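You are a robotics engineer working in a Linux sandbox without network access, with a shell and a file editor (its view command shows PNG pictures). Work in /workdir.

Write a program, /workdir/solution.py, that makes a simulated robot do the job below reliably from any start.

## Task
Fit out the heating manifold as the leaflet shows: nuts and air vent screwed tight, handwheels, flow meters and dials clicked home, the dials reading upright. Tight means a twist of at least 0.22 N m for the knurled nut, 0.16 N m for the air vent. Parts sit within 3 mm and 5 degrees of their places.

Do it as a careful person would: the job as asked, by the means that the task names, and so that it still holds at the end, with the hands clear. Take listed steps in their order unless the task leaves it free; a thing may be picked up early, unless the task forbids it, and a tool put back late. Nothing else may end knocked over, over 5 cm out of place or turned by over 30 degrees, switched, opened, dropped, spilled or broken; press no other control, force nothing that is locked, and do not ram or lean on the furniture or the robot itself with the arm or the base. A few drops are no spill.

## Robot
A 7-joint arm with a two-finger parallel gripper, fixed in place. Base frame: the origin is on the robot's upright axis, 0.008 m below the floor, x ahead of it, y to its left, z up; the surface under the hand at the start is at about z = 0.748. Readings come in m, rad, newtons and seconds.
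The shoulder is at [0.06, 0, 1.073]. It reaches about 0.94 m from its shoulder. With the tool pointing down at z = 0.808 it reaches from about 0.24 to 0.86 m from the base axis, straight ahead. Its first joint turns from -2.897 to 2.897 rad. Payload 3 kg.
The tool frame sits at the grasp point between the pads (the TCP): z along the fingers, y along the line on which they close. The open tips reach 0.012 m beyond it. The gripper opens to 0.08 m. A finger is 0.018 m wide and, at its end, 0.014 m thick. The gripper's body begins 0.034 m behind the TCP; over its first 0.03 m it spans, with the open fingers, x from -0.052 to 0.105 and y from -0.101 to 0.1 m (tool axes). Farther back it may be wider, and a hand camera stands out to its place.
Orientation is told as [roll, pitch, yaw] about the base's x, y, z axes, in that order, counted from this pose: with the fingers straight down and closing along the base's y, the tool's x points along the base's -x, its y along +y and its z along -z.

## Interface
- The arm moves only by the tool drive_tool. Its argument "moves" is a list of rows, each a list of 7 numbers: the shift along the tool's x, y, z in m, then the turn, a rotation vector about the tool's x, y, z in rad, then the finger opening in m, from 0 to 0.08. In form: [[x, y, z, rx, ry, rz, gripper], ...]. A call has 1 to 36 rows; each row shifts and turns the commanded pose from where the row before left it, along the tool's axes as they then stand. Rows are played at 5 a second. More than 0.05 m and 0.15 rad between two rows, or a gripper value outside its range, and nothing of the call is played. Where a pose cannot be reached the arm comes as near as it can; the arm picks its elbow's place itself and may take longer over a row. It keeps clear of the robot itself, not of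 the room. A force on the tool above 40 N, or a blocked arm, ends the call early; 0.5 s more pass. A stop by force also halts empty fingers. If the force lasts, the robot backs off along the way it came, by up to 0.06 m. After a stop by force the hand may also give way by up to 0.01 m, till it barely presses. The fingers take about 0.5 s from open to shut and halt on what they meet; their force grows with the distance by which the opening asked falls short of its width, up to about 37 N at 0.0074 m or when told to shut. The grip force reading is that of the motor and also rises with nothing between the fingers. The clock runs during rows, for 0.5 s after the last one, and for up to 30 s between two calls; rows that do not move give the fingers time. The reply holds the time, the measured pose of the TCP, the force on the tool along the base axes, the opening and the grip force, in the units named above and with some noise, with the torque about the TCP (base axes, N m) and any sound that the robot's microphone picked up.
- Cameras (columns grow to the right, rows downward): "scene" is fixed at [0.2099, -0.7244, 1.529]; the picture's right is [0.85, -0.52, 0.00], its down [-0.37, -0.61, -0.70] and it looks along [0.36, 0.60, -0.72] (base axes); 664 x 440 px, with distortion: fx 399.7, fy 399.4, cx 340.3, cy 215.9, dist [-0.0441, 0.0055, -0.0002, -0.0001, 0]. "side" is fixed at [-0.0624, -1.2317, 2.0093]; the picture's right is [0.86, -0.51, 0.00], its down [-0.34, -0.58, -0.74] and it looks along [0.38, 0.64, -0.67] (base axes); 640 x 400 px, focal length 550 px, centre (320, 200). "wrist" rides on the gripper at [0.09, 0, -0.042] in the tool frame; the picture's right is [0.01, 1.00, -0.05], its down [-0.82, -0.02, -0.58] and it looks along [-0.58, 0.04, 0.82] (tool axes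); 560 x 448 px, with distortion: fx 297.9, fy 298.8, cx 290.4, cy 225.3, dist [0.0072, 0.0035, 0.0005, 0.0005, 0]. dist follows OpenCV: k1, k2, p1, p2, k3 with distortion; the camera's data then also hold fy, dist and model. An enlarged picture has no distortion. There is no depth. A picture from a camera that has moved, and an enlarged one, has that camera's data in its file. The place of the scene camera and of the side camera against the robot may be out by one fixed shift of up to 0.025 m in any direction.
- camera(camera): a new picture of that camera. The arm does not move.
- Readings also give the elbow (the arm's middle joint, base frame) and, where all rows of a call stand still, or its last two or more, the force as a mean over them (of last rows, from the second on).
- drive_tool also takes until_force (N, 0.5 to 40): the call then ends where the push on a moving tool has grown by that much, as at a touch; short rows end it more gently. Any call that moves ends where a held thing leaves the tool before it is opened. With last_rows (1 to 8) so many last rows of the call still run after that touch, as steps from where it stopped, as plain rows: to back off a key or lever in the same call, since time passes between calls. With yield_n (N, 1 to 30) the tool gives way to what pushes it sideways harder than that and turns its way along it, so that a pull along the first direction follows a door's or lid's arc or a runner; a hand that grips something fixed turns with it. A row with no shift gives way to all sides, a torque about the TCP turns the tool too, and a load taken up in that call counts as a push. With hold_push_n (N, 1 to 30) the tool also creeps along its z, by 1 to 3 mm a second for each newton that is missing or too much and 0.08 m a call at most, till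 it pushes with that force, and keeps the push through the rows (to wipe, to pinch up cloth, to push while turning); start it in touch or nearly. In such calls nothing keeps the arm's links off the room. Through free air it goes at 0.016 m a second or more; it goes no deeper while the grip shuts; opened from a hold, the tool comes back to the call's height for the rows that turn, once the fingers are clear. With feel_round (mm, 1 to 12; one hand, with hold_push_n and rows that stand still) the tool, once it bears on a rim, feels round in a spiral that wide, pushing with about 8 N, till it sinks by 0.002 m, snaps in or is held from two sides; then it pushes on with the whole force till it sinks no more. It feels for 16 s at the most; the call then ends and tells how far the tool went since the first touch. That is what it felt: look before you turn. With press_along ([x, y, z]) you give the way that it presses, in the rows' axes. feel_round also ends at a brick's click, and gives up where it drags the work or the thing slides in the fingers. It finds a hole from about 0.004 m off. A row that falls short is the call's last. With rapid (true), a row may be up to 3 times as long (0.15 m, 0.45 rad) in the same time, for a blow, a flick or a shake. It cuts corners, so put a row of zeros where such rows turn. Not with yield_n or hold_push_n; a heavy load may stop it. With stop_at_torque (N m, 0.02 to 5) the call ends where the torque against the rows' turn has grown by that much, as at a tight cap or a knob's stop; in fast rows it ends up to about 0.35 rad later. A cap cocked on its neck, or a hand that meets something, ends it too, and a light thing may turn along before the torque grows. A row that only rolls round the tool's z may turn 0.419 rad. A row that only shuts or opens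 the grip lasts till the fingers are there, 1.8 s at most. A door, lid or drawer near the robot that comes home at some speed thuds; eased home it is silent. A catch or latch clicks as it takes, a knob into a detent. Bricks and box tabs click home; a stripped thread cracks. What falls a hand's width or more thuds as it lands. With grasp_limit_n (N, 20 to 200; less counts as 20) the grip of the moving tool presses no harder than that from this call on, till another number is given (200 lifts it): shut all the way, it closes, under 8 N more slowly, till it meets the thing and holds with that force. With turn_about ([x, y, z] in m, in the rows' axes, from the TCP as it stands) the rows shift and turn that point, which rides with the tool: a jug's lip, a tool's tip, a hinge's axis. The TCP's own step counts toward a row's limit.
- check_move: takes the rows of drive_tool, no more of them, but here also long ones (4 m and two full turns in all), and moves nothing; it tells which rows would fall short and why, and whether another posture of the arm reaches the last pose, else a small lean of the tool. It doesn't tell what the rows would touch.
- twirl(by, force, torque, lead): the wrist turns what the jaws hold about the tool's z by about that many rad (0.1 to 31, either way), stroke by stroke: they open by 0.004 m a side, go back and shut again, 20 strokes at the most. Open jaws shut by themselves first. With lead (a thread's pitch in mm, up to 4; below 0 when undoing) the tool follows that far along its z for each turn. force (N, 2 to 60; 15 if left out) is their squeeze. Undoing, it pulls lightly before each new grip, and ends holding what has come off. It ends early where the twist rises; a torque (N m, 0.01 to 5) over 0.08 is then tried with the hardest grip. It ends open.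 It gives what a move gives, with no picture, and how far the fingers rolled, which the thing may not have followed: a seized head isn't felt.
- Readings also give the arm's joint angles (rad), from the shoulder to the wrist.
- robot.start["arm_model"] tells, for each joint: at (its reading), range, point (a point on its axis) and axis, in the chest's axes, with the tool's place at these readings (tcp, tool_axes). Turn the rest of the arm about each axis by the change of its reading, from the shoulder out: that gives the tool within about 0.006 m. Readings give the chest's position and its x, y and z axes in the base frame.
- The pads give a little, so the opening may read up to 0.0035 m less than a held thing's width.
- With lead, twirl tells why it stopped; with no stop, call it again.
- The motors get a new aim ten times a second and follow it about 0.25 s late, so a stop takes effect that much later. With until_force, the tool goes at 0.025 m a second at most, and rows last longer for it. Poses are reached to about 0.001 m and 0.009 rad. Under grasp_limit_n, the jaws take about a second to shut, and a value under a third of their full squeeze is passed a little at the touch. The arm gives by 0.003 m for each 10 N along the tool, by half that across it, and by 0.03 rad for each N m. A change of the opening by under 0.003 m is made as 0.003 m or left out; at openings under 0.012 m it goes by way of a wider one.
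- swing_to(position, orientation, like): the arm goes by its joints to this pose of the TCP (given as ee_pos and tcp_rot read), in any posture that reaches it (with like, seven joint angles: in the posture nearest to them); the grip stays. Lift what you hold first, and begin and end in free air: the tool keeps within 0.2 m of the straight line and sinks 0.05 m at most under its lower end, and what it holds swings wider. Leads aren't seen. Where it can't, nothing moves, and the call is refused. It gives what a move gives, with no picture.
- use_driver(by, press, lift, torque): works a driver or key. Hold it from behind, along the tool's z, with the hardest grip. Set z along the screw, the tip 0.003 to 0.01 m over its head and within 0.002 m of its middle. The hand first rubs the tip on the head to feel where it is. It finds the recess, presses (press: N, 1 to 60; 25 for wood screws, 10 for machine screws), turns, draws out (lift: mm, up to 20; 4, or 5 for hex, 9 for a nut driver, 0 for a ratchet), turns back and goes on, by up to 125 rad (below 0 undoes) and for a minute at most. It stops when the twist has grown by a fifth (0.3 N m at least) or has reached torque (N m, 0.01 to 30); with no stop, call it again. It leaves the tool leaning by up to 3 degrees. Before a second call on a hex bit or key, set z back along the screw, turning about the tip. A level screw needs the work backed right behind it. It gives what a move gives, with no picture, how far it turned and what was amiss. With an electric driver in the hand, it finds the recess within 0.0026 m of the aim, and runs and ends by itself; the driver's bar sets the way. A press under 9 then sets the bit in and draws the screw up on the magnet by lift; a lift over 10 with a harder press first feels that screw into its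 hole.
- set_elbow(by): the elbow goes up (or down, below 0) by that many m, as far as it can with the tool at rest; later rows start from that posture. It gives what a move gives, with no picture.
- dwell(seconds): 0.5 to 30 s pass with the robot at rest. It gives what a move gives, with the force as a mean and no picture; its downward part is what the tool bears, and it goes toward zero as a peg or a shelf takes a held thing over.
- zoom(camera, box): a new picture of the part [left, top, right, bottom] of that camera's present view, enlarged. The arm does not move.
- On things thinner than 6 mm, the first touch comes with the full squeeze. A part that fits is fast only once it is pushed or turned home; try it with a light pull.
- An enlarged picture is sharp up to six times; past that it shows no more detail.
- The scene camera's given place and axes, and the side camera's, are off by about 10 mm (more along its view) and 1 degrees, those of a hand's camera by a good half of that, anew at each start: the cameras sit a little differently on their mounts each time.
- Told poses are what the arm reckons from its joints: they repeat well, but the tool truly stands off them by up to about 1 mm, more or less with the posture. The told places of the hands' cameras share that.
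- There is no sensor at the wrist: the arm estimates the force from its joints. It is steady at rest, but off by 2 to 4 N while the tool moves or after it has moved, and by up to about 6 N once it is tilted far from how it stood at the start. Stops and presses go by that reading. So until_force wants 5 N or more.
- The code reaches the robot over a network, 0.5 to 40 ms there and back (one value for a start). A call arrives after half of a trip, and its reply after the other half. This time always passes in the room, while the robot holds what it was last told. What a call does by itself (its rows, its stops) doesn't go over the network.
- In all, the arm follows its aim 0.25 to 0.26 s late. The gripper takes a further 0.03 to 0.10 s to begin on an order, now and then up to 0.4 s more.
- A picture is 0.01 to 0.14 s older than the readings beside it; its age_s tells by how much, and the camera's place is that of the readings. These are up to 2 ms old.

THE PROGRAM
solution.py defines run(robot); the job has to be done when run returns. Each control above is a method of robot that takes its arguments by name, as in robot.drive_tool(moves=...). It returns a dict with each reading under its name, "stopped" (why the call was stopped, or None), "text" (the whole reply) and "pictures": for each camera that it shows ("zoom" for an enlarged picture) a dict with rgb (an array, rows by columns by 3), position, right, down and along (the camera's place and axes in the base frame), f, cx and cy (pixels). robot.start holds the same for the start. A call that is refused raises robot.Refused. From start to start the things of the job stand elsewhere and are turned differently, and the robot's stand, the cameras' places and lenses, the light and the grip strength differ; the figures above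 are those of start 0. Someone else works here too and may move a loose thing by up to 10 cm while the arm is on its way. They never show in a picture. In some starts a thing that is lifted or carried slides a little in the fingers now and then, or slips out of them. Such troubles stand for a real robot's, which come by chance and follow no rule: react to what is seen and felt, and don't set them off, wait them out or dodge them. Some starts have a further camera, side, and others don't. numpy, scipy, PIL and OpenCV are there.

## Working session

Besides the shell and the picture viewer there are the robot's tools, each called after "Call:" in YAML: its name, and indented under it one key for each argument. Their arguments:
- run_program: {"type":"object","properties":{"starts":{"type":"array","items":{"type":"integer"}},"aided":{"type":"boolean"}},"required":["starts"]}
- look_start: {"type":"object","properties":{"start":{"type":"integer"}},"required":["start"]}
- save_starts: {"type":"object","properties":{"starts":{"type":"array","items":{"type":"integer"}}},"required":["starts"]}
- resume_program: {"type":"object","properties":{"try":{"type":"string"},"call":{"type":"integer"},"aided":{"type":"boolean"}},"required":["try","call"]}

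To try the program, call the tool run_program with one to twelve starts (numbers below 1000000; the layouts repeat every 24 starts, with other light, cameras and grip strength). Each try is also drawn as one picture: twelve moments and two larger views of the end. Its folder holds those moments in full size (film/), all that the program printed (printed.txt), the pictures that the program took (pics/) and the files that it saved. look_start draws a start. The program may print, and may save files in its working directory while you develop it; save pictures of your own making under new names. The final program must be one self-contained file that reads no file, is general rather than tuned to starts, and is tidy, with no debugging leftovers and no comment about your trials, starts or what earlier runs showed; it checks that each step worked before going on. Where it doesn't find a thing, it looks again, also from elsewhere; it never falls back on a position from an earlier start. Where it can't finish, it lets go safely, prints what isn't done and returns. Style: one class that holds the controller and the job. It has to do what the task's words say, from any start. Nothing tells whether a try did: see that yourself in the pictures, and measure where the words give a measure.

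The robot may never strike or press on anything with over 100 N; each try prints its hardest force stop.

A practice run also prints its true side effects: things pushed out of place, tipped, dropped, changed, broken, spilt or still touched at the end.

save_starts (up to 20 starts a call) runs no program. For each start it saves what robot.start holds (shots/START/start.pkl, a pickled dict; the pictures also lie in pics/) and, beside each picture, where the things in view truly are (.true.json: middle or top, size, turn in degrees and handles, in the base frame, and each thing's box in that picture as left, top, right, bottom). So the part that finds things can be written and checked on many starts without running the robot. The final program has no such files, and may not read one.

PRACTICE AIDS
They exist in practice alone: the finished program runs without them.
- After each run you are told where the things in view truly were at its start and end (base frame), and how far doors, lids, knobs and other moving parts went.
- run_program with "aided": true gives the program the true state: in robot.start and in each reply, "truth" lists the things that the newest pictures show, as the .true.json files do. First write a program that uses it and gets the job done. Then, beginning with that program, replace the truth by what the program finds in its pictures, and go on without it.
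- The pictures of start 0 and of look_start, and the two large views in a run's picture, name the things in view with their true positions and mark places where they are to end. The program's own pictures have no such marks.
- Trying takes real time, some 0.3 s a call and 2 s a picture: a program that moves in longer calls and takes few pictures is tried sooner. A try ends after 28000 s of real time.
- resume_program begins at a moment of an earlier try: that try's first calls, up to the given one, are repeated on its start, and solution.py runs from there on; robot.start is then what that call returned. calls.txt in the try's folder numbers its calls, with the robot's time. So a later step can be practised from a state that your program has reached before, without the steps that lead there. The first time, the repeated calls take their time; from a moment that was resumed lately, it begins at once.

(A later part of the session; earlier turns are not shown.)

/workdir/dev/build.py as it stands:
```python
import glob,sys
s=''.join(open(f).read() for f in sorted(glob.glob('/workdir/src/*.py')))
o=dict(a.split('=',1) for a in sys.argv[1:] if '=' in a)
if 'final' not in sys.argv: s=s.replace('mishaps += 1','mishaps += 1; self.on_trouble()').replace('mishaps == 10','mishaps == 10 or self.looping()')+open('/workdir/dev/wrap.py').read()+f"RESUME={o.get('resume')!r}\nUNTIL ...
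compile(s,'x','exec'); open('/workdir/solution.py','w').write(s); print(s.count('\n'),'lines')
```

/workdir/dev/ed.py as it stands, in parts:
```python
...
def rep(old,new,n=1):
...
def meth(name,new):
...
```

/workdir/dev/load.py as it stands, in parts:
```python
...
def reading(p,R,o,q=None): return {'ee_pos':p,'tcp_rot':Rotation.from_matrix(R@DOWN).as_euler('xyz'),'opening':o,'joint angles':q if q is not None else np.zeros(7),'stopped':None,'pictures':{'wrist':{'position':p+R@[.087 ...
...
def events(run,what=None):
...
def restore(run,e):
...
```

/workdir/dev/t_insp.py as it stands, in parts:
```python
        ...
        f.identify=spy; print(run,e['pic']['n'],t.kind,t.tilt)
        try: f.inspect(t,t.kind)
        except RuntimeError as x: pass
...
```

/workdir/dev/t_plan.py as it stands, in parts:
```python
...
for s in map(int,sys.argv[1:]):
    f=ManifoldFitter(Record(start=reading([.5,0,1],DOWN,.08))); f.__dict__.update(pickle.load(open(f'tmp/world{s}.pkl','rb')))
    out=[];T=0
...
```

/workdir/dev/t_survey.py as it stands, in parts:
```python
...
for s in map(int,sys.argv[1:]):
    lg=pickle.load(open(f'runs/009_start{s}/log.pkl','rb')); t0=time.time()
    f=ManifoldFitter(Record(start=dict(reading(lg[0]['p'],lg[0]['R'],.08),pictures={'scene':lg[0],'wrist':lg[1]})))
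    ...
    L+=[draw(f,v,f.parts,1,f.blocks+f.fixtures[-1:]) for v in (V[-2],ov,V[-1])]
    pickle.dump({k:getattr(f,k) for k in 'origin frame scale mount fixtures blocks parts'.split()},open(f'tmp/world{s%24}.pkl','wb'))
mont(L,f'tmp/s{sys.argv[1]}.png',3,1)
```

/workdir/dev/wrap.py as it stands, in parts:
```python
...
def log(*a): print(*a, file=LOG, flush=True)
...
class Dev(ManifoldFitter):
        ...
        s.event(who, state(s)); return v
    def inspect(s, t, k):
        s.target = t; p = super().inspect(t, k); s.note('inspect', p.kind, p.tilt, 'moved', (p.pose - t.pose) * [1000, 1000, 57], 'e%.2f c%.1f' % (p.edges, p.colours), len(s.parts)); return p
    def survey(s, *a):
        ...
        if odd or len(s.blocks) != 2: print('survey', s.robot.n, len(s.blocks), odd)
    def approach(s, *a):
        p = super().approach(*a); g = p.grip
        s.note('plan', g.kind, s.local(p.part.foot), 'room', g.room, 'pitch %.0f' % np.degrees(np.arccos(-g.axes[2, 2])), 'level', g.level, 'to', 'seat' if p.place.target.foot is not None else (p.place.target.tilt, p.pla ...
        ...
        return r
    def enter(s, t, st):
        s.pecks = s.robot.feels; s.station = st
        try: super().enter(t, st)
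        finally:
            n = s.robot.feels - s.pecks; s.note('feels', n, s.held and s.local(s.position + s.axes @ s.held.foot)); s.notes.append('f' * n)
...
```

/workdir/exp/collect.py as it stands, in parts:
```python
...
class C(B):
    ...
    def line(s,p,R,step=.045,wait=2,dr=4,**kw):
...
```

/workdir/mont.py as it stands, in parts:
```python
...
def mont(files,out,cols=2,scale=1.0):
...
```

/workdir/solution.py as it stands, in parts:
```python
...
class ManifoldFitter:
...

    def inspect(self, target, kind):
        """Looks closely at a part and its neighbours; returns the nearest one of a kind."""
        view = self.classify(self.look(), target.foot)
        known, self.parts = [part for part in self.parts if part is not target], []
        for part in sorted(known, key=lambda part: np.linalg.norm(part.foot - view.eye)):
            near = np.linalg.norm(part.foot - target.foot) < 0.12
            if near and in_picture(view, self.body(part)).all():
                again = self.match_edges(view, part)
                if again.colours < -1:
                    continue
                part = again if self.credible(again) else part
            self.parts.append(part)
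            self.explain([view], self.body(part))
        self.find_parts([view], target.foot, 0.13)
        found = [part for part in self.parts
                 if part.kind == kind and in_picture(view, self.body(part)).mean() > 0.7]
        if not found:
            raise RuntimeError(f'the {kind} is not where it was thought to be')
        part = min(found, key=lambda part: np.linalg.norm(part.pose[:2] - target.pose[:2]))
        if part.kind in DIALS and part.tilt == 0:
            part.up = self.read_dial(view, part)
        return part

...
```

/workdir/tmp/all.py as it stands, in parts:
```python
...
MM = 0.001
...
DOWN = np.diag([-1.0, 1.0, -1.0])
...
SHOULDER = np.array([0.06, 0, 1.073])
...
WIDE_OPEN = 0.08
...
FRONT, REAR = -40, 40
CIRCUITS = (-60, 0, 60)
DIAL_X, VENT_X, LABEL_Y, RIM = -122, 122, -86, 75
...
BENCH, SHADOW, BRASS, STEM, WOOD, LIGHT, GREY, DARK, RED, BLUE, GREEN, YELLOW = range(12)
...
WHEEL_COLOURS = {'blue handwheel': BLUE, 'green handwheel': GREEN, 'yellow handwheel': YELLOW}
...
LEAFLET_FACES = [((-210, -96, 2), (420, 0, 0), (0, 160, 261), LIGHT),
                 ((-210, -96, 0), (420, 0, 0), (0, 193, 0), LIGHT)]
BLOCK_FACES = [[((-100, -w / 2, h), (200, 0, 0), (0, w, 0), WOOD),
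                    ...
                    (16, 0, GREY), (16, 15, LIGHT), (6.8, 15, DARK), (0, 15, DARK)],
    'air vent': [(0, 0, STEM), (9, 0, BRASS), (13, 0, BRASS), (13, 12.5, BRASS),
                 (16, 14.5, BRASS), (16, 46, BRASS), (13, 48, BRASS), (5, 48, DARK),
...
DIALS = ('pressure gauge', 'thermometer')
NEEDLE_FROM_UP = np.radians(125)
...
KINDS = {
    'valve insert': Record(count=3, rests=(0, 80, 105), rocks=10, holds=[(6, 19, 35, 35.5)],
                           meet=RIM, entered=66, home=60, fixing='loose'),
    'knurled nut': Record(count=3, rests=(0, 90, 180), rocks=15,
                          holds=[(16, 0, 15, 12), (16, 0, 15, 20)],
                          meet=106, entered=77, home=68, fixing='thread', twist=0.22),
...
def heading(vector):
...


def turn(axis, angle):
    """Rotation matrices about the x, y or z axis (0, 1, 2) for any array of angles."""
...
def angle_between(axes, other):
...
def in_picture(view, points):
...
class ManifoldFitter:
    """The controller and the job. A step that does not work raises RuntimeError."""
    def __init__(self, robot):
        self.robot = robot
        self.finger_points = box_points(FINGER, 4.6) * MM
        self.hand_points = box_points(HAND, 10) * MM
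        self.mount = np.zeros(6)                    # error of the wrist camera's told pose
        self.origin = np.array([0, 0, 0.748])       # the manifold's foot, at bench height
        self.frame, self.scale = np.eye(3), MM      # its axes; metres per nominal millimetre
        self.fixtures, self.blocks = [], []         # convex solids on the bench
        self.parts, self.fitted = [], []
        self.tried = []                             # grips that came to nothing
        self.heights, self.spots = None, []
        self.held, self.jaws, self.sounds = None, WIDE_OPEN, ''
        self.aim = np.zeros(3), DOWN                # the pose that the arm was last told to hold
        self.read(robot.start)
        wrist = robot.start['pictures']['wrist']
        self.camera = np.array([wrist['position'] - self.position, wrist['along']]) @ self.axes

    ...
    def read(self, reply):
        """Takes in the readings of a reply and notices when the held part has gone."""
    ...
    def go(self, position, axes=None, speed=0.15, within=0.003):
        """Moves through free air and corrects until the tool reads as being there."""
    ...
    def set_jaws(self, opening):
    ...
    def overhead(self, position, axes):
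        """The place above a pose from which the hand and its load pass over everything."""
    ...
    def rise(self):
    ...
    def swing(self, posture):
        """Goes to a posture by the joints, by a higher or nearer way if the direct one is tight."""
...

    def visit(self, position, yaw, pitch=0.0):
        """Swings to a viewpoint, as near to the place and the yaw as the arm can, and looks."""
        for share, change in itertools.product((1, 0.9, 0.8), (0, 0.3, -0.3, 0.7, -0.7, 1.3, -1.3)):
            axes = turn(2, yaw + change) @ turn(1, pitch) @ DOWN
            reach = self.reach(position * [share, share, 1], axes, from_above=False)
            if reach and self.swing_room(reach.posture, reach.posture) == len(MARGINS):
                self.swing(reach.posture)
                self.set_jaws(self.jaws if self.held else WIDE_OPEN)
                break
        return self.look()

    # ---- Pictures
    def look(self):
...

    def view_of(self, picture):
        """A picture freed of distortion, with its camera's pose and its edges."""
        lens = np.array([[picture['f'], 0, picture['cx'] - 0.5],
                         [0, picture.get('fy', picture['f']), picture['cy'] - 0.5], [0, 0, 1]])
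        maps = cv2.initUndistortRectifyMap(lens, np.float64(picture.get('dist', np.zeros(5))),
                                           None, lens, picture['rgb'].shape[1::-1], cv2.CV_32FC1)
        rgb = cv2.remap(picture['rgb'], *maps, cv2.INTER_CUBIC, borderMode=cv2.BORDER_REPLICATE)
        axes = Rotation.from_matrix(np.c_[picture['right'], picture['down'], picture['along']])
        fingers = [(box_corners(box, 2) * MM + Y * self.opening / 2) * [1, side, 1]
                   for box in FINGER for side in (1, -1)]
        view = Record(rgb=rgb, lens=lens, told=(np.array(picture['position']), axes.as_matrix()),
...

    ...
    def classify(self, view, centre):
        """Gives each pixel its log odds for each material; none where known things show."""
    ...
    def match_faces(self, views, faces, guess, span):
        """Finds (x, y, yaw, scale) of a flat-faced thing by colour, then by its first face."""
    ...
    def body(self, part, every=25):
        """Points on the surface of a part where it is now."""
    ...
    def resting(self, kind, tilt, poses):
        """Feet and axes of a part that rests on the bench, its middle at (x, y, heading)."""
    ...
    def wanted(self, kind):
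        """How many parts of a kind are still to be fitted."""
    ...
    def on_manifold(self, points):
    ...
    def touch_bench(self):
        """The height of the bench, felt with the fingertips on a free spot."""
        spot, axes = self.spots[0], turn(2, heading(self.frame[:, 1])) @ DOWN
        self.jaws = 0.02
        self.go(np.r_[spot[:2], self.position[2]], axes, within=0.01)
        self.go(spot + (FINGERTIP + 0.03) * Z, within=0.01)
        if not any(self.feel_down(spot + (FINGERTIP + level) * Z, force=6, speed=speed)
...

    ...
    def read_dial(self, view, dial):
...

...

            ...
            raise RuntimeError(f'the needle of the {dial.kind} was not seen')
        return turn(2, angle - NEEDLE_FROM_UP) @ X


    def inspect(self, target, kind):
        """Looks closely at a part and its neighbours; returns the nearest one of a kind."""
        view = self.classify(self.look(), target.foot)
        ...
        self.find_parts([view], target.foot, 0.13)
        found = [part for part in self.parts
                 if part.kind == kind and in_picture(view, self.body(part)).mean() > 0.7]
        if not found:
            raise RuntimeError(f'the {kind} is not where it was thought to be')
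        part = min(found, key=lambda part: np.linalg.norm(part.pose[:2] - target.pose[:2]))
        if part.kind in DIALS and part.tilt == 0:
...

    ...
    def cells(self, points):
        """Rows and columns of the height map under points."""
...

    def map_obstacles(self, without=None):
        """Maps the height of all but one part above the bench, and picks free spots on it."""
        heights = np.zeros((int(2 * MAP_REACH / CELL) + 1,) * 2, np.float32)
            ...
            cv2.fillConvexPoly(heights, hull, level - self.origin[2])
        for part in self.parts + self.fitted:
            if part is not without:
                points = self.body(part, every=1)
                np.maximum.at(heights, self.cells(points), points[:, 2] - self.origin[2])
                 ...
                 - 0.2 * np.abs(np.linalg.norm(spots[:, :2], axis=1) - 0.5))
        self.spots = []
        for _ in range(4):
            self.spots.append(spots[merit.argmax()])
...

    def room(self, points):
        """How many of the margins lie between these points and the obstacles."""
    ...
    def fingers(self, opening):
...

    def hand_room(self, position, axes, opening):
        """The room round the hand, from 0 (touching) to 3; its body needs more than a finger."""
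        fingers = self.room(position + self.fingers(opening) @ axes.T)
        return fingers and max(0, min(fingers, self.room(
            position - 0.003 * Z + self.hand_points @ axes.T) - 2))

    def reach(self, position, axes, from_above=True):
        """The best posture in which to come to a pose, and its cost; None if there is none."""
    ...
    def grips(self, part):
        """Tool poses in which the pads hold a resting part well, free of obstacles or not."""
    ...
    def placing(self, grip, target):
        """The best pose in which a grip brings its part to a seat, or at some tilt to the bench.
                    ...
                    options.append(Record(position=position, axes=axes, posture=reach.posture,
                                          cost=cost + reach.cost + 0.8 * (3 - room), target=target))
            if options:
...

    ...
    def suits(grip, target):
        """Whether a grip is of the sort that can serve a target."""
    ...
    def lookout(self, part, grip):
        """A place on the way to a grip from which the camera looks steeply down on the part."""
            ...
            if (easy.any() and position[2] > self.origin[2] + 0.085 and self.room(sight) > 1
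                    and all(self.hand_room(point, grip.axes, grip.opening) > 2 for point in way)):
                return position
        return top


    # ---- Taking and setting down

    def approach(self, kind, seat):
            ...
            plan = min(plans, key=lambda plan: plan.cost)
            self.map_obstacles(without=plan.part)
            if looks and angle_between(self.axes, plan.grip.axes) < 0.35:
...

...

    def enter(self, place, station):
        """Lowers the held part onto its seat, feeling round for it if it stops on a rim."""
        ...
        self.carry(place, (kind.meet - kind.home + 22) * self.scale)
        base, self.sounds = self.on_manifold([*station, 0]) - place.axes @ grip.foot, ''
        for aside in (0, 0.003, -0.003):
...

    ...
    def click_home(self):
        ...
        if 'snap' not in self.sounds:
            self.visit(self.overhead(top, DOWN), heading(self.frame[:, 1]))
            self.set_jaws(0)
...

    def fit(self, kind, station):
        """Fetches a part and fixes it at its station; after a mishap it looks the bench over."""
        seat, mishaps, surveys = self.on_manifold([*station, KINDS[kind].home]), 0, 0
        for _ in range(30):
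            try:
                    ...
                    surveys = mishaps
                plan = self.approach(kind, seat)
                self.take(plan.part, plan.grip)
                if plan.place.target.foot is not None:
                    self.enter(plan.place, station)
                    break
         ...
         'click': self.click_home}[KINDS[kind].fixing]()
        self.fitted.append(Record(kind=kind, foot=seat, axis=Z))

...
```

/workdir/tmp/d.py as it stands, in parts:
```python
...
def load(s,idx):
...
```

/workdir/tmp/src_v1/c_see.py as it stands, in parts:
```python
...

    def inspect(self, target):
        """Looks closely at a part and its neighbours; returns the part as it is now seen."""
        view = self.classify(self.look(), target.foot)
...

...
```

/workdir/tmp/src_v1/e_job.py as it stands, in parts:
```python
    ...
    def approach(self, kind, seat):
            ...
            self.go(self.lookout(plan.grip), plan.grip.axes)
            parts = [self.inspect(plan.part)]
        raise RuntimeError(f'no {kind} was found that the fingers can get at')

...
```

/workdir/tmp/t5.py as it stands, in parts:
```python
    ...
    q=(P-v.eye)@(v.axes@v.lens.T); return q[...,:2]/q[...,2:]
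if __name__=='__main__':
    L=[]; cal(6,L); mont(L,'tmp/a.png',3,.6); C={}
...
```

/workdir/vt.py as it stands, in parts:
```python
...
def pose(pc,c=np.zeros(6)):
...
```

View /workdir/tmp/a.png

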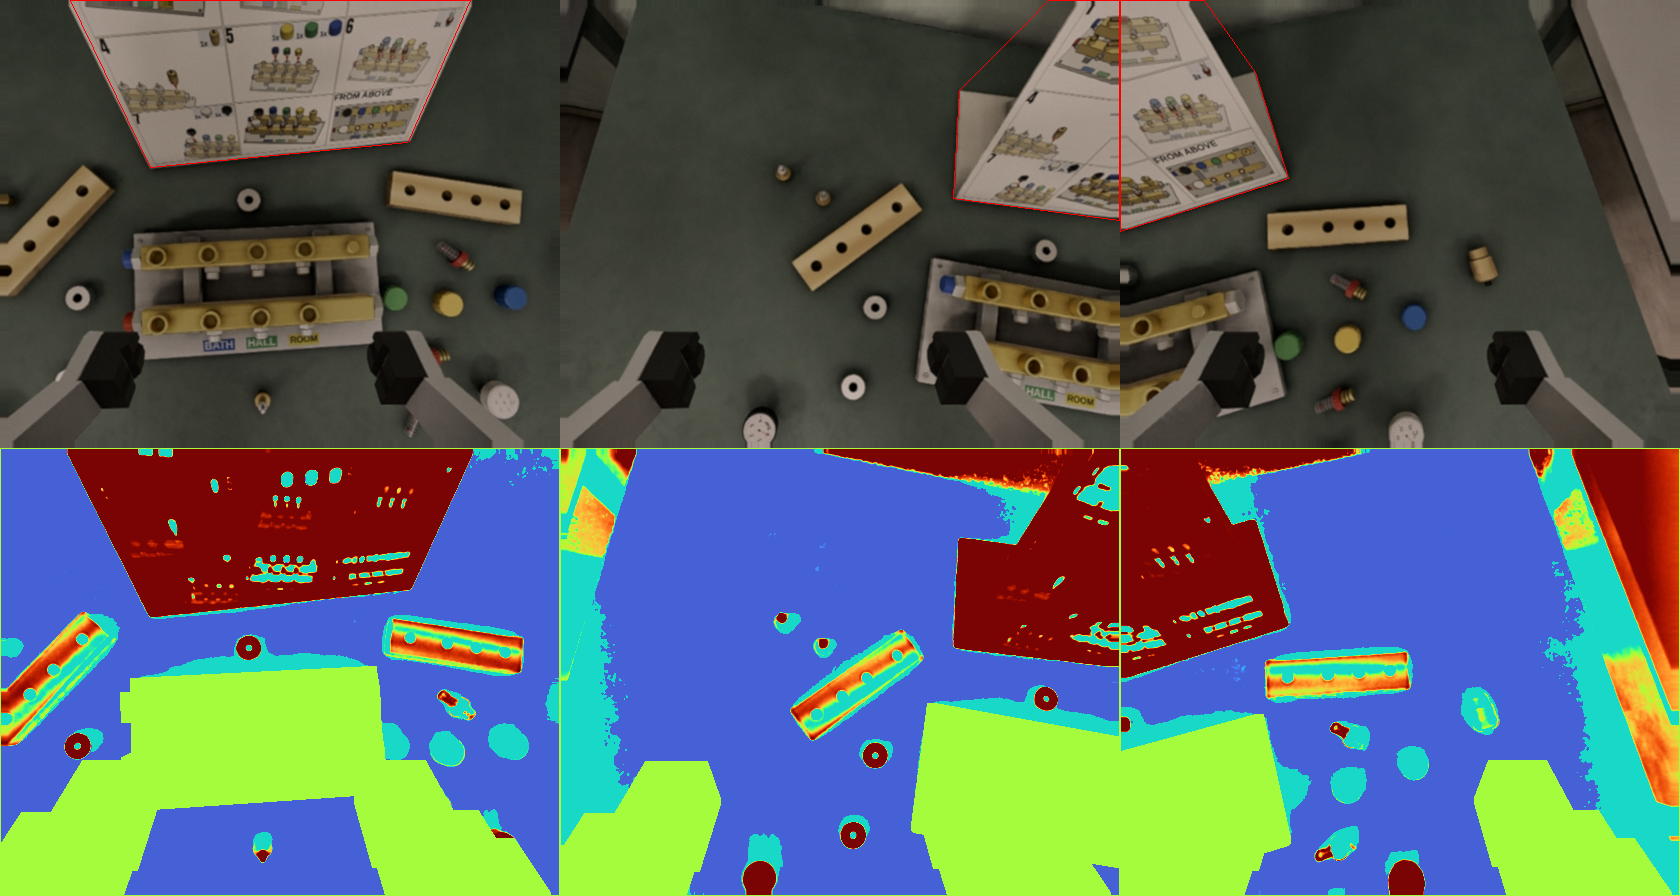

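```bash
cd /workdir && cat > tmp/e.py <<'EOF'
exec(open('/workdir/dev/ed.py').read())
rep("((-210, -96, 0), (420, 0, 0), (0, 193, 0), LIGHT)]","((-210, -96, 0), (0, 193, 0), (420, 0, 0), LIGHT)]")
EOF
python tmp/e.py; cat > tmp/t1.py <<'EOF'
exec(open('/workdir/dev/load.py').read())
for run in ['017_start11','017_start2','017_start8','017_start7','017_start5','017_start0','016_start3','016_start6','016_start9']:
    E=list(events(run,['survey']))[:6]; R=[restore(run,e) for e in E]; f=R[-1][0]; V=[r[1] for r in R]
    for v in V: f.classify(v,(f.origin+np.r_[v.eye[:2],f.origin[2]])/2)
    T=[t for e in E for t in e['truth'] or [] if 'leaf' in t['name']][0]
    guess = [*f.on_manifold([0, 300, 0])[:2], heading(f.frame[:, 0]), MM]
    l = f.match_faces(V, LEAFLET_FACES, guess, [0.15, 0.15, 0.25, 0.07 * MM])
    print(run,(l.pose[:2]-T['centre'][:2])*1000,np.degrees(l.pose[2])-T['yaw'],l.pose[3]*420-T['size'][0])
EOF
python tmp/t1.py; for f in runs/01[1-7]_start*/trace.txt; do awk -v f=$f '/^   plan/{p=$0} /^      [0-9]/{n=$1} /slipped/{gsub(/ +/," ",p); s=$0; sub(/.*fingers/,"",s); print substr(f,6,12), n, substr(p,6,60), "->", s}' $f; done
```

```text
017_start11 [ 9.87 -3.43] 0.27298870441767775 0.016300638863545214
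017_start2 [4.54 6.24] 0.06167344162304289 0.01683337400145879
017_start8 [8.62 3.71] -0.3496766728325156 0.019260977807212865
017_start7 [ 3.64 11.68] 0.22085292896828435 0.021618716104244373
017_start5 [1.57 3.95] 0.42305596940366286 0.009299240859498403
017_start0 [1.89 2.85] -0.5217443698902997 0.0038349664029298514
016_start3 [ 1.91 -1.82] 0.33310659497001893 0.0038771459423472265
016_start6 [3.31 8.51] -0.25133171760053585 0.016068365614769375
016_start9 [ 2.63 -4.08] 0.35617042340672356 0.010442936754631649
011_start24/ 50  flow meter [ 398.3 -116.5 16.2] room 2 pitch 20 level 53 to -> 
011_start49/ 91  thermometer [ 415.8 -144.1 0. ] room 3 pitch 0 level 34 to  -> 
015_start0/t 65  valve insert [-359.5 -52.3 0. ] room 3 pitch 0 level 35.5 t -> 
015_start0/t 111  valve insert [-352.9 -78.7 15.1] room 3 pitch 0 level 35.5  -> 
015_start0/t 218  valve insert [ 253.5 -227.9 15.1] room 3 pitch 0 level 35.5 -> 
015_start5/t 95  knurled nut [-180.3 134.4 0. ] room 3 pitch 0 level 8 to se -> 
015_start5/t 236  green handwheel [ 215.5 -128.4 0. ] room 3 pitch 0 level 12 -> 
015_start5/t 278  yellow handwheel [ 285.5 -113. 0. ] room 3 pitch 0 level 12 -> 
015_start5/t 395  yellow handwheel [ 300.7 -222.7 22. ] room 3 pitch 5 level  -> 
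015_start5/t 423  yellow handwheel [ 324.9 -228.9 22. ] room 3 pitch 5 level  -> 
015_start7/t 315  flow meter [-210.3 -239.2 16.2] room 3 pitch 40 level 44 to -> 
016_start0/t 97  knurled nut [-284.5 -145.5 0. ] room 3 pitch 0 level 8 to s ->  [-284.3 -145.8  102.2]
016_start3/t 51  valve insert [-205.6 -168.7 0. ] room 3 pitch 0 level 35.5  ->  [-205.5 -169.   190. ]
016_start3/t 111  valve insert [-232. -184. 15.1] room 3 pitch 20 level 35.5  ->  [-245.8 -217.   174.7]
016_start3/t 141  valve insert [-238.9 -232.4 7.7] room 3 pitch 13 level 35.5 ->  [-237.8 -207.2  185.7]
016_start5/t 116  knurled nut [-350.4 -30.5 0. ] room 3 pitch 0 level 8 to se ->  [-350.6  -30.    86.6]
016_start7/t 65  valve insert [-281.9 -226. 0. ] room 3 pitch 0 level 35.5 t ->  [-281.6 -226.5  131.4]
017_start0/t 286  flow meter [ 399.5 -119.2 16.2] room 3 pitch 25 level 53 to ->  [316.  -26.1 213.7]
017_start0/t 345  flow meter [ 238.9 -234.4 16.2] room 2 pitch 40 level 53 to ->  [ 260.4 -187.1  186.1]
017_start0/t 423  pressure gauge [-200. -88.8 0. ] room 2 pitch 0 level 34 to ->  [-200.3  -89.1  195.5]
017_start5/t 83  valve insert [-25.7 159.3 0. ] room 3 pitch 10 level 35.5 t ->  [-26.5 159.5 152.8]
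017_start5/t 114  valve insert [ -4.9 154.9 7.7] room 2 pitch 15 level 23.0 t ->  [ 341.6 -215.4  190.2]
```

```bash
cd /workdir && cat > tmp/t1.py <<'EOF'
exec(open('/workdir/dev/load.py').read())
corner, first, second, materials = map(np.array, zip(*LEAFLET_FACES)); sides=np.stack([first,second],1)
corners = (corner[:, None] + [(0, 0), (1, 0), (1, 1), (0, 1)] @ sides).reshape(-1, 3)
L=[]
for s in (0,1,2,27,4,5,6,31,8,9,10,11):
    lg=pickle.load(open(f'runs/009_start{s}/log.pkl','rb')); W=pickle.load(open(f'tmp/world{s%24}.pkl','rb'))
    T=[t for l in lg for t in l.get('truth') or [] if 'leaf' in t['name']][0]
    W['fixtures'][-1]=corners@turn(2,np.radians(T['yaw'])).T*T['size'][0]/420+[*T['centre'][:2],W['origin'][2]]
    pickle.dump(W,open(f'tmp/world{s%24}.pkl','wb'))
    im=np.full((300,560,3),60,np.uint8); P=lambda p:np.int32(((p-W['origin'])@W['frame'])[...,:2]*[450,-450]+[280,180])
    for S in W['fixtures']+W['blocks']: cv2.polylines(im,[cv2.convexHull(P(S))],True,(200,200,200))
    for r in (.5,.8,.9): cv2.circle(im,tuple(P(np.zeros(3))),int(r*450),(90,90,90))
    for p in W['parts']:
        c=tuple(P(np.r_[p.pose[:2],0])); cv2.circle(im,c,6,(0,255,255)); cv2.putText(im,p.kind[:2],(c[0]+6,c[1]),0,.35,(255,255,255))
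        if p.tilt: cv2.line(im,c,tuple(P(p.foot+p.axis*.06)),(0,0,255),2)
    cv2.putText(im,str(s%24),(3,14),0,.5,(255,255,255)); L.append(im)
    print(s%24,np.int32((W['fixtures'][-1][:2]-W['origin'])@W['frame']/MM)[:,:2].tolist(),'r %.2f bearing %.0f yaw %.0f'%(np.hypot(*W['origin'][:2]),np.degrees(heading(W['origin'])),np.degrees(heading(W['frame'][:,1]))),'rmax %.3f'%max(np.hypot(*p.pose[:2]) for p in W['parts']))
mont(L,'tmp/a.png',3,1)
EOF
python tmp/t1.py
```

```text
0 [[-194, 198], [247, 210]] r 0.62 bearing -9 yaw -7 rmax 0.854
1 [[-125, 227], [274, 244]] r 0.64 bearing 12 yaw 6 rmax 0.914
2 [[-198, 210], [227, 209]] r 0.67 bearing 3 yaw 3 rmax 0.919
3 [[-113, 203], [319, 203]] r 0.69 bearing 37 yaw 45 rmax 0.905
4 [[-167, 222], [233, 189]] r 0.63 bearing 10 yaw -1 rmax 0.934
5 [[-273, 221], [136, 218]] r 0.65 bearing 8 yaw 6 rmax 0.921
6 [[-182, 142], [232, 145]] r 0.71 bearing 8 yaw 4 rmax 0.936
7 [[-216, 235], [211, 214]] r 0.61 bearing 15 yaw 5 rmax 0.836
8 [[-101, 156], [327, 214]] r 0.63 bearing -38 yaw -47 rmax 0.884
9 [[-312, 218], [104, 217]] r 0.66 bearing -12 yaw -6 rmax 0.895
10 [[-256, 188], [173, 218]] r 0.65 bearing -8 yaw -5 rmax 0.896
11 [[-150, 171], [241, 196]] r 0.69 bearing 40 yaw 47 rmax 0.898
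```

View /workdir/tmp/a.png

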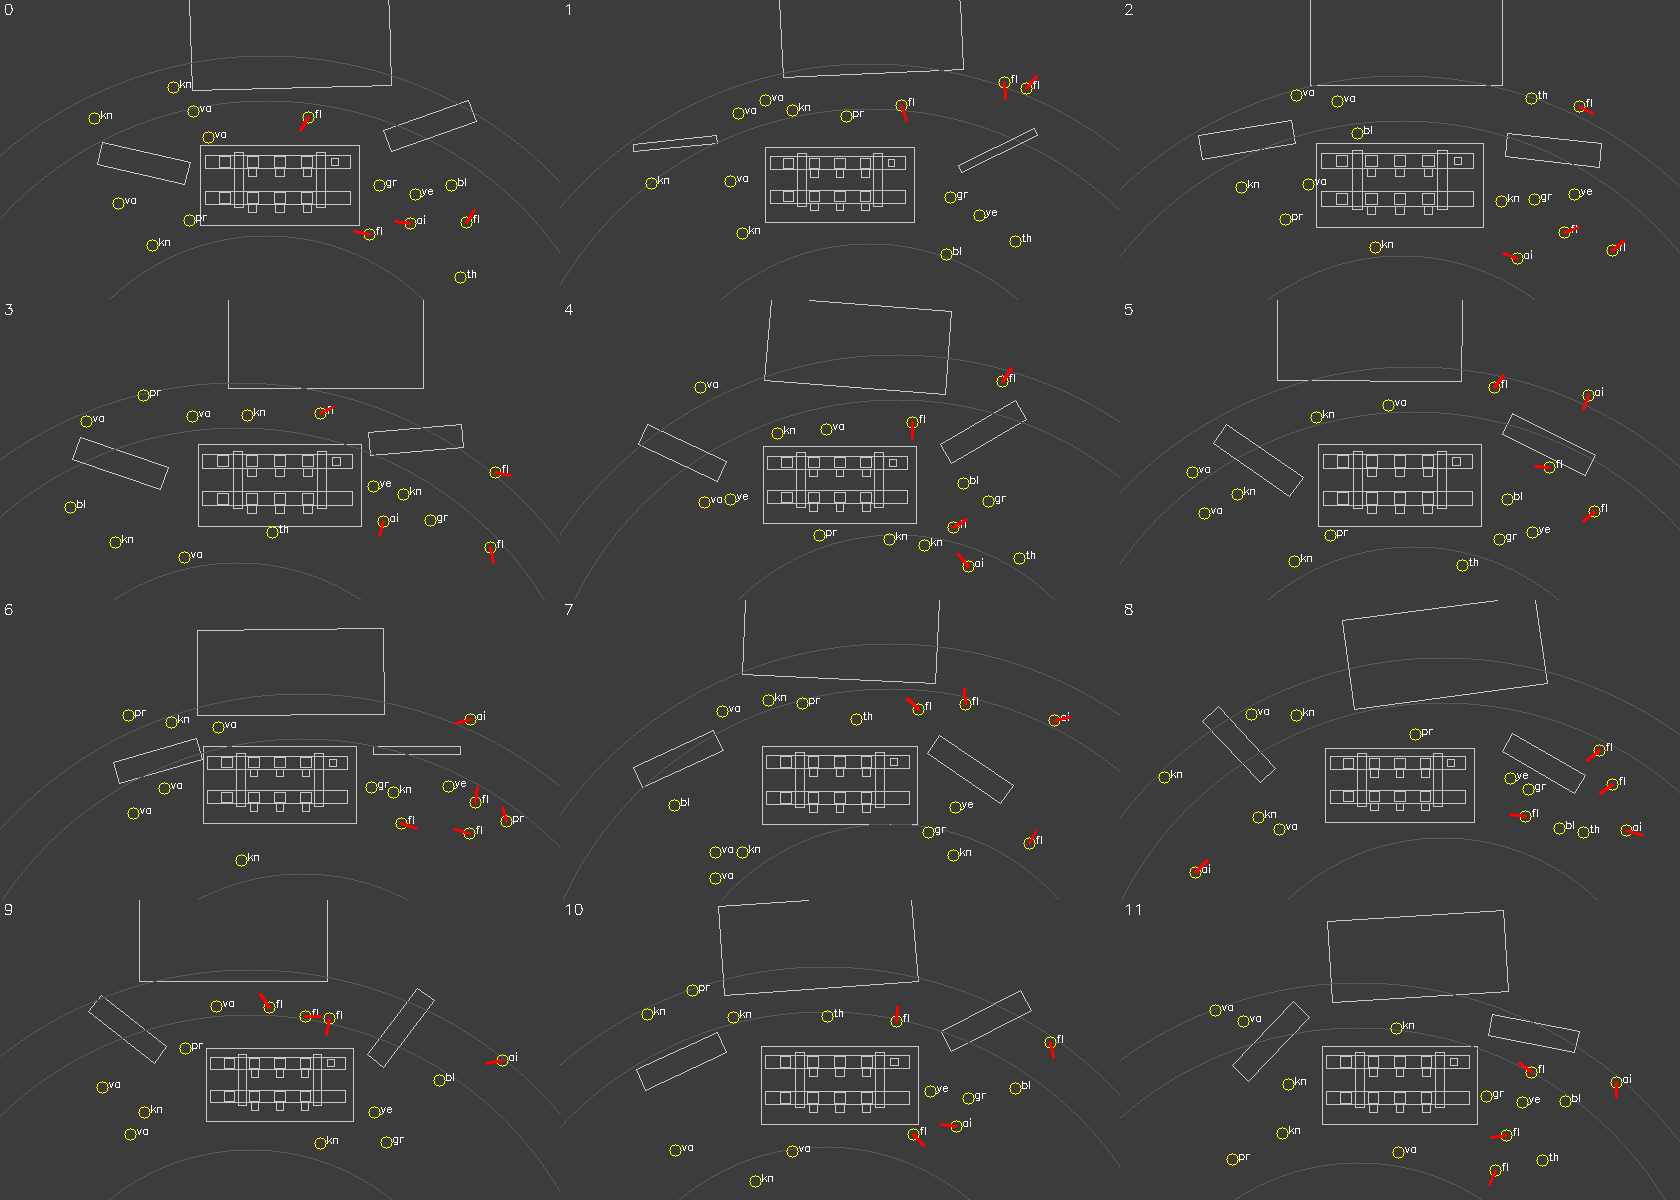

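```bash
cd /workdir && cat > dev/t_feas.py <<'EOF'
exec(open('/workdir/dev/load.py').read())
import collections
STEPS=[('valve insert',x,REAR) for x in CIRCUITS]+[('knurled nut',x,REAR) for x in CIRCUITS]+[('air vent',VENT_X,REAR)]+[(k,x,REAR) for k,x in zip(WHEEL_COLOURS,CIRCUITS)]+[('flow meter',x,FRONT) for x in CIRCUITS]+[(k,DIAL_X,y) for k,y in zip(DIALS,(REAR,FRONT))]
def world(s):
    f=ManifoldFitter(Record(start=reading([.5,0,1],DOWN,.08))); f.__dict__.update(pickle.load(open(f'tmp/world{s}.pkl','rb')))
    f.parts=[p for k in KINDS for p in sorted((p for p in f.parts if p.kind==k),key=lambda p:-p.edges)[:KINDS[k].count]]
    return f
def scatter(f,p,rs,hard=True):
    f.map_obstacles(without=p)
    while 1:
        w=[rs.uniform(-500,500),rs.uniform(80 if hard else -220,250),0]; pose=np.r_[f.on_manifold(w)[:2],rs.uniform(0,6.3)]
        (ft,),(ax,)=f.resting(p.kind,p.tilt,pose[None]); p.pose,p.foot,p.axis=pose,ft,ax
        if np.hypot(*pose[:2])<.94 and not f.heights[2][f.cells(f.body(p))].any(): return np.int32(w[:2])
def best(f,p):
    f.map_obstacles(without=p); b=0
    for g in sorted(f.grips(p),key=lambda g:g.cost):
        r=min(f.room(g.position+f.fingers(g.opening)@g.axes.T)+2,5)
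        if r>max(b,2): r=min(r,f.room(g.position-.003*Z+f.hand_points@g.axes.T))
        else: continue
        if r>b and f.reach(g.position,g.axes): b=r
        if b>=4: break
    return b
if __name__=='__main__':
  for seed in range(int(sys.argv[1]),int(sys.argv[2])):
    rs=np.random.default_rng(seed); f=world(seed%12); i=rs.integers(15); kind=STEPS[i][0]; i=[s[0] for s in STEPS].index(kind)
    p=[p for p in f.parts if p.kind==kind][0]; w=scatter(f,p,rs); allp=list(f.parts)
    f.fitted=[Record(kind=k,foot=f.on_manifold([x,y,KINDS[k].home]),axis=Z) for k,x,y in STEPS[:i]]; f.parts=[q for q in allp if f.wanted(q.kind)]
    a=best(f,p)
    if a<4:
        f.parts=[p]; b=best(f,p); f.fitted=[]; c=best(f,p)
        print(seed,kind[:5],w,'r%.2f'%np.hypot(*p.pose[:2]),'turn',a,'alone',b,'early+alone',c,flush=True)
EOF
(timeout 560 python dev/t_feas.py 0 200 > tmp/o1.txt &) ; timeout 560 python dev/t_feas.py 200 400 > tmp/o2.txt; sleep 10; cat tmp/o1.txt tmp/o2.txt | wc -l; cat tmp/o1.txt tmp/o2.txt | awk '{print $(NF-4),$(NF-2),$NF}' | sort | uniq -c; cat tmp/o1.txt tmp/o2.txt | awk '$NF<3'
```

```text
22
      9 0 0 0
      1 2 2 2
      1 2 2 3
      4 3 3 3
      5 3 3 4
      2 3 4 4
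3 flow  [-340  204] r0.93 turn 0 alone 0 early+alone 0
6 air v [457 115] r0.91 turn 0 alone 0 early+alone 0
10 flow  [-292  220] r0.90 turn 0 alone 0 early+alone 0
25 blue  [-499  116] r0.92 turn 0 alone 0 early+alone 0
203 knurl [-182  226] r0.91 turn 0 alone 0 early+alone 0
222 air v [235 122] r0.85 turn 0 alone 0 early+alone 0
226 press [201 241] r0.92 turn 0 alone 0 early+alone 0
227 air v [-178  142] r0.83 turn 2 alone 2 early+alone 2
231 knurl [-237  226] r0.93 turn 0 alone 0 early+alone 0
239 flow  [-256  201] r0.90 turn 0 alone 0 early+alone 0Traceback (most recent call last):
  File "/workdir/dev/t_feas.py", line 26, in <module>
    p=[p for p in f.parts if p.kind==kind][0]; w=scatter(f,p,rs); allp=list(f.parts)
      ~~~~~~~~~~~~~~~~~~~~~~~~~~~~~~~~~~~~^^^
IndexError: list index out of range
Traceback (most recent call last):
  File "/workdir/dev/t_feas.py", line 26, in <module>
    p=[p for p in f.parts if p.kind==kind][0]; w=scatter(f,p,rs); allp=list(f.parts)
      ~~~~~~~~~~~~~~~~~~~~~~~~~~~~~~~~~~~~^^^
IndexError: list index out of range
```

```bash
cd /workdir && cat > tmp/t1.py <<'EOF'
__name__='x'
exec(open('/workdir/dev/t_feas.py').read())
L=[]
for seed in (3,6,10,25,203,222,226,227,231,239):
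    rs=np.random.default_rng(seed); f=world(seed%12); i=rs.integers(15); kind=STEPS[i][0]; i=[s[0] for s in STEPS].index(kind)
    p=[p for p in f.parts if p.kind==kind][0]; w=scatter(f,p,rs); f.parts=[p]
    im=np.full((260,300,3),60,np.uint8); R=turn(2,heading(p.foot-SHOULDER)-np.pi/2); P=lambda q:np.int32(((q-p.foot)@R)[...,:2]*[700,-700]+[150,100])
    for S in f.fixtures+f.blocks+[f.body(p)]: cv2.polylines(im,[cv2.convexHull(P(S))],True,(200,200,200))
    f.fixtures=f.blocks=[]
    cv2.putText(im,f'{seed} {kind[:5]} r{np.hypot(*p.pose[:2]):.2f} free {best(f,p)}',(3,14),0,.5,(255,255,255)); L.append(im)
mont(L,'tmp/a.png',5,1)
EOF
python tmp/t1.py
```

```text
(no output)
```

View /workdir/tmp/a.png

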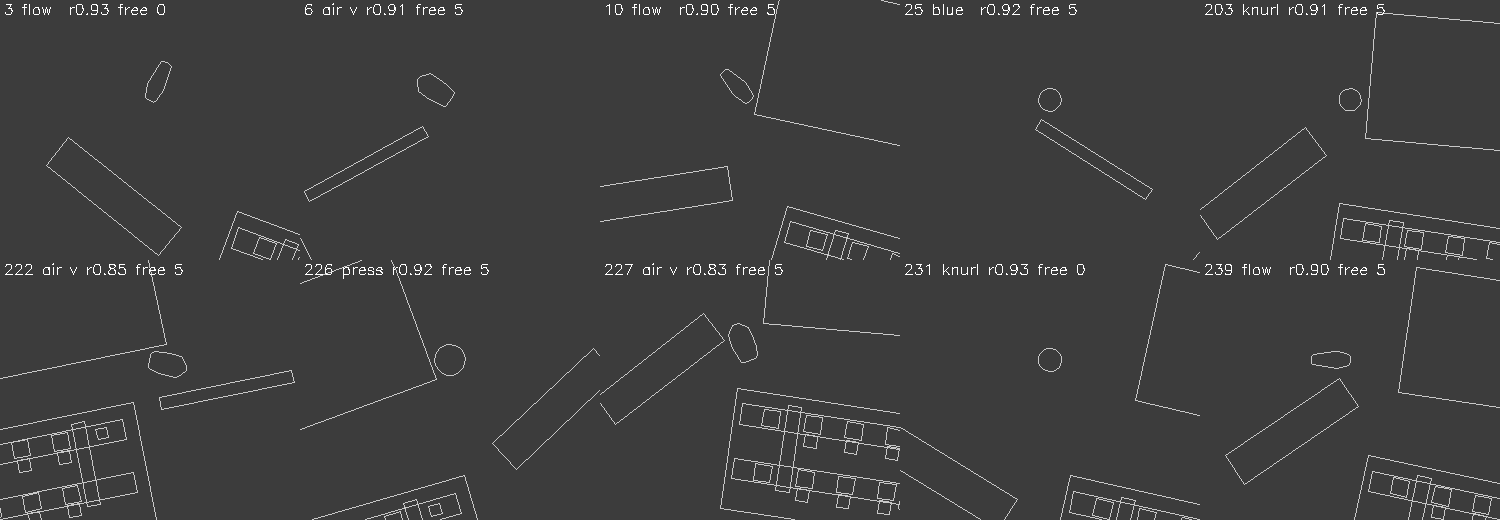

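```bash
cd /workdir && cp -r src tmp/src_v2 && cat > tmp/e.py <<'EOF'
exec(open('/workdir/dev/ed.py').read())
rep('''    def map_obstacles(self, without=None):
        """Maps the height of all but one part above the bench, and picks free spots on it."""''','''    def map_obstacles(self, *without, extra=()):
        """Maps the height of things above the bench, but for some parts; picks free spots."""''')
rep('''        for part in self.parts + self.fitted:
            if part is not without:
''','''        for part in [*self.parts, *self.fitted, *extra]:
            if not any(part is other for other in without):
''')
rep("self.map_obstacles(without=plan.part)","self.map_obstacles(plan.part)")
meth('hand_room','''
    def hand_room(self, position, axes, opening):
        """The room round the hand, from 0 (touching) to 5; its body needs more than a finger."""
        fingers = self.room(position + self.fingers(opening) @ axes.T)
        return fingers and min(fingers + 2,
                               self.room(position - 0.003 * Z + self.hand_points @ axes.T))
''')
rep("0.8 * (3 - room), target=target))","0.8 * (5 - room), target=target))")
rep("self.hand_room(point, grip.axes, grip.opening) > 2 for","self.hand_room(point, grip.axes, grip.opening) > 4 for")
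meth('plan','''
    def grip_room(self, grip):
        """The room round the hand in a grip; none if the arm cannot reach it."""
        if not hasattr(grip, 'room'):
            room = self.hand_room(grip.position, grip.axes, grip.opening)
            grip.reach = room and self.reach(grip.position, grip.axes)
            grip.room = room if grip.reach else 0
        return grip.room

    def access(self, part, *without, extra=()):
        """The room for the best grip on a part, as far as more of it matters."""
        self.map_obstacles(part, *without, extra=extra)
        grips = sorted(self.grips(part), key=lambda grip: grip.cost)
        return next((least for least in (3, 2, 1)
                     if any(self.grip_room(grip) >= least for grip in grips)), 0)

    def plan(self, part, goal):
        """A grip and a target for a part: the goal if possible, else a better lie on the bench."""
        self.map_obstacles(part)
        if part.tilt == 180:
            targets = [Record(foot=None, tilt=90, short=short) for short in (0, 5, 10, 15)]
        else:
            targets = [Record(foot=None, tilt=0, short=short)
                       for short in range(0, KINDS[part.kind].rocks + 1, 5)]
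        aside = Record(foot=None, tilt=None, short=0)
        targets = [goal, *targets, aside] if part.kind == goal.kind else [aside, *targets]
        grips = sorted(self.grips(part), key=lambda grip: grip.cost)
        for least, target in itertools.product((4, 3, 2, 1), targets):
            best = None
            for grip in grips:
                if (not self.suits(grip, target) or best and grip.cost > best.cost
                        or self.grip_room(grip) < least):
                    continue
                cost = grip.cost + grip.reach.cost + 0.8 * (5 - grip.room)
                place = not (best and cost > best.cost) and self.placing(grip, target)
                if place and not (best and cost + place.cost > best.cost):
                    best = Record(part=part, grip=grip, place=place, cost=cost + place.cost)
            if best:
                best.cost += 10 * (target is not goal) + 20 * (4 - least)
                return best
        return None

    def choose(self, goal):
        """The plan for the next part to take: one for the goal, unless another must go first."""
        def near(foot):
            return [part for part in self.parts if 0 < np.linalg.norm(part.foot - foot) < 0.22]

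        for part in near(goal.foot):
            afterwards = self.access(part, extra=[goal])
            if afterwards < 3 and afterwards < self.access(part) and (plan := self.plan(part, goal)):
                return plan
        # Where a kind is missing, one that seems to be there too often is worth a close look.
        kinds = [part.kind for part in self.parts]
        parts = [part for part in self.parts if part.kind == goal.kind] or [
            part for part in self.parts if kinds.count(part.kind) > self.wanted(part.kind)]
        best = min(filter(None, (self.plan(part, goal) for part in parts)),
                   key=lambda plan: plan.cost, default=None)
        room = best.grip.room if best else 0
        for part in parts if room < 3 else []:
            for other in near(part.foot):
                if self.access(part, other) > room and (plan := self.plan(other, goal)):
                    return plan
        return best
''')
EOF
python tmp/e.py; cat > dev/t_plan.py <<'EOF'
__name__='x'
exec(open('/workdir/dev/t_feas.py').read())
for s in map(int,sys.argv[1:]):
    f=world(s); out=[];t0=time.time()
    for kind,x,y in STEPS:
        goal=Record(kind=kind,foot=f.on_manifold([x,y,KINDS[kind].home]),axis=Z,tilt=0,short=0)
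        for k in range(4):
            pl=f.choose(goal)
            if not pl: out.append(f'{kind} NONE'); break
            p=pl.part; w=np.int32((p.foot-f.origin)@f.frame/MM)[:2]; f.parts=[q for q in f.parts if q is not p]
            if pl.grip.room<4 or p.kind!=kind: out.append(f"{kind[:3]}:{p.kind[:3]}{'' if pl.place.target is goal else '>'+str(pl.place.target.tilt)} r{pl.grip.room} p{np.degrees(np.arccos(-pl.grip.axes[2,2])):.0f}{w}")
            if p.kind==kind: break
            sh=(f.spots[0]-p.foot)*[1,1,0]; p.foot=p.foot+sh; p.pose=p.pose+sh; f.parts.append(p)
        f.fitted.append(goal)
    print(s,'%.1fs'%(time.time()-t0),' | '.join(out),flush=True)
EOF
(python dev/t_plan.py 0 1 2 3 4 5 > tmp/o1.txt &); python dev/t_plan.py 6 7 8 9 10 11; sleep 20; cat tmp/o1.txt
```

```text
6 11.9s val:val r3 p0[-137  117] | air:air>None r3 p22[448 139] | blue handwheel NONE | thermometer NONE
7 14.4s 
8 11.9s valve insert NONE | yel:pre>None r4 p30[ 35 101]
9 16.7s knurled nut NONE | thermometer NONE
10 17.5s valve insert NONE
11 24.7s knu:knu>0 r2 p5[ -8 114]
0 14.6s flo:flo>None r3 p26[ 77 159]
1 15.7s air vent NONE
2 21.3s blu:blu>0 r3 p10[-94 104] | flo:the>None r5 p15[292 181]
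3 24.1s yel:flo>None r3 p20[ 66 136]
4 19.5s 
5 13.6s 
```

```bash
cd /workdir && cat > tmp/e.py <<'EOF'
exec(open('/workdir/dev/ed.py').read())
meth('approach','''
    def approach(self, goal):
        """Brings the hand over the next part until a close look bears out a plan for it."""
        plan = self.choose(goal)
        for _ in range(4):
            if not plan:
                break
            self.map_obstacles(plan.part)
            self.rise()
            self.tried.append(plan.grip)
            self.swing(plan.grip.reach.posture)
            self.set_jaws(plan.grip.opening)
            self.go(self.lookout(plan.part, plan.grip), plan.grip.axes)
            part = self.inspect(plan.part, goal.kind)
            self.tried.pop()
            plan = self.plan(part, goal)
            if plan and angle_between(self.axes, plan.grip.axes) < 0.35:
                return plan
        raise RuntimeError(f'no {goal.kind} was found that the fingers can get at')
''')
rep('''    def visit(self, position, yaw, pitch=0.0):
        """Swings to a viewpoint, as near to the place and the yaw as the arm can, and looks."""''','''    def hover(self, position, yaw, pitch=0.0):
        """Swings to a pose in free air, as near to the place and the yaw as the arm can."""''')
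rep('''                self.swing(reach.posture)
                self.set_jaws(self.jaws if self.held else WIDE_OPEN)
                break
        return self.look()
''','''                return self.swing(reach.posture)
        raise RuntimeError('the arm cannot reach a viewpoint')
''')
rep('''    def view_of(self, picture):''','''    def visit(self, position, yaw, pitch=0.0):
        """The view from a pose, or from where the arm is if it cannot get there."""
        with contextlib.suppress(RuntimeError):
            self.hover(position, yaw, pitch)
        self.set_jaws(WIDE_OPEN)
        return self.look()

    def view_of(self, picture):''')
rep('''        spot, axes = self.spots[0], turn(2, heading(self.frame[:, 1])) @ DOWN
        self.jaws = 0.02
        self.go(np.r_[spot[:2], self.position[2]], axes, within=0.01)
''','''        spot = self.spots[0]
        self.hover(self.overhead(spot, DOWN), heading(self.frame[:, 1]))
        self.jaws = 0.02
''')
rep("self.visit(self.overhead(top, DOWN), heading","self.hover(self.overhead(top, DOWN), heading")
rep('''        self.spots = []
        for _ in range(4):''','''        for part in without:
            merit -= 0.1 * np.linalg.norm(spots - part.foot, axis=1)
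        self.spots = []
        for _ in range(4):''')
rep('''        seat, mishaps, surveys = self.on_manifold([*station, KINDS[kind].home]), 0, 0
''','''        goal = Record(kind=kind, foot=self.on_manifold([*station, KINDS[kind].home]), axis=Z,
                      tilt=0, short=0)
        mishaps = surveys = 0
''')
rep("plan = self.approach(kind, seat)","plan = self.approach(goal)")
rep('''                if plan.place.target.foot is not None:
                    self.enter(plan.place, station)''','''                if plan.place.target is goal:
                    self.enter(plan.place)''')
rep("self.fitted.append(Record(kind=kind, foot=seat, axis=Z))","self.fitted.append(goal)")
rep("def enter(self, place, station):","def enter(self, place):")
rep("base, self.sounds = self.on_manifold([*station, 0]) - place.axes @ grip.foot, ''","base, self.sounds = place.position - kind.home * self.scale * Z, ''")
rep('''        return turn(2, angle - NEEDLE_FROM_UP) @ X


''','''        return turn(2, angle - NEEDLE_FROM_UP) @ X

''')
rep('''        return top


''','''        return top

''')
rep('''        """Looks closely at a part and its neighbours; returns the nearest one of a kind."""''','''        """Looks closely at a part and its neighbours; it may turn out to be of the kind sought."""''')
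rep('''        found = [part for part in self.parts
                 if part.kind == kind and in_picture(view, self.body(part)).mean() > 0.7]
        if not found:
            raise RuntimeError(f'the {kind} is not where it was thought to be')
''','''        found = [part for part in self.parts if part.kind in (kind, target.kind)
                 and in_picture(view, self.body(part)).mean() > 0.7]
        if not found:
            raise RuntimeError(f'the {target.kind} is not where it was thought to be')
''')
EOF
python tmp/e.py; sed -i 's/def enter(s, t, st):/def enter(s, t):/; s/; s.station = st$//; s/super().enter(t, st)/super().enter(t)/' dev/wrap.py; sed -i 's/map_obstacles(without=p)/map_obstacles(p)/' dev/*.py; grep -n "without=" src/*.py
```

```text
Traceback (most recent call last):
  File "/workdir/tmp/e.py", line 71, in <module>
    rep('''        return top
    ~~~^^^^^^^^^^^^^^^^^^^^^^
  File "<string>", line 4, in rep
AssertionError: (0, '        return top\n\n\n')
```

```bash
cd /workdir && cat > tmp/e.py <<'EOF'
exec(open('/workdir/dev/ed.py').read())
rep('''                return self.swing(reach.posture)
        raise RuntimeError('the arm cannot reach a viewpoint')
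''','''                self.swing(reach.posture)
                break
''')
rep('''        """The view from a pose, or from where the arm is if it cannot get there."""
        with contextlib.suppress(RuntimeError):
            self.hover(position, yaw, pitch)
''','''        self.hover(position, yaw, pitch)
''')
rep('''    def inspect(self, target, kind):
        """Looks closely at a part and its neighbours; returns the nearest one of a kind."""''','''    def inspect(self, target):
        """Looks closely at a part and its neighbours; returns the nearest one of its kind."""''')
rep('''                 if part.kind == kind and in_picture(view, self.body(part)).mean() > 0.7]
        if not found:
            raise RuntimeError(f'the {kind} is not''','''                 if part.kind == target.kind and in_picture(view, self.body(part)).mean() > 0.7]
        if not found:
            raise RuntimeError(f'the {target.kind} is not''')
rep("self.inspect(plan.part, goal.kind)","self.inspect(plan.part)")
rep('''        # Where a kind is missing, one that seems to be there too often is worth a close look.
        kinds = [part.kind for part in self.parts]
        parts = [part for part in self.parts if part.kind == goal.kind] or [
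            part for part in self.parts if kinds.count(part.kind) > self.wanted(part.kind)]
''','''        # A missing part may have been taken for one of another kind; the close look will tell.
        kinds = [part.kind for part in self.parts]
        for part in self.parts:
            if goal.kind not in kinds and kinds.count(part.kind) > self.wanted(part.kind):
                part.kind = goal.kind
        parts = [part for part in self.parts if part.kind == goal.kind]
''')
s=open('src/d_plan.py').read().rstrip('\n')+'\n\n'; open('src/d_plan.py','w').write(s)
s=open('src/e_job.py').read().lstrip('\n'); open('src/e_job.py','w').write(s)
EOF
python tmp/e.py; sed -i 's/def inspect(s, t, k):/def inspect(s, t):/; s/super().inspect(t, k)/super().inspect(t)/' dev/wrap.py; sed -i 's/f.inspect(t,t.kind)/f.inspect(t)/' dev/t_insp.py; python dev/build.py; python -m pyflakes solution.py 2>&1 | head; free -m
```

```text
1432 lines
python3.13: No module named pyflakes
               total        used        free      shared  buff/cache   available
Mem:            3984         343        3365          13         502        3641
Swap:              0           0           0
```

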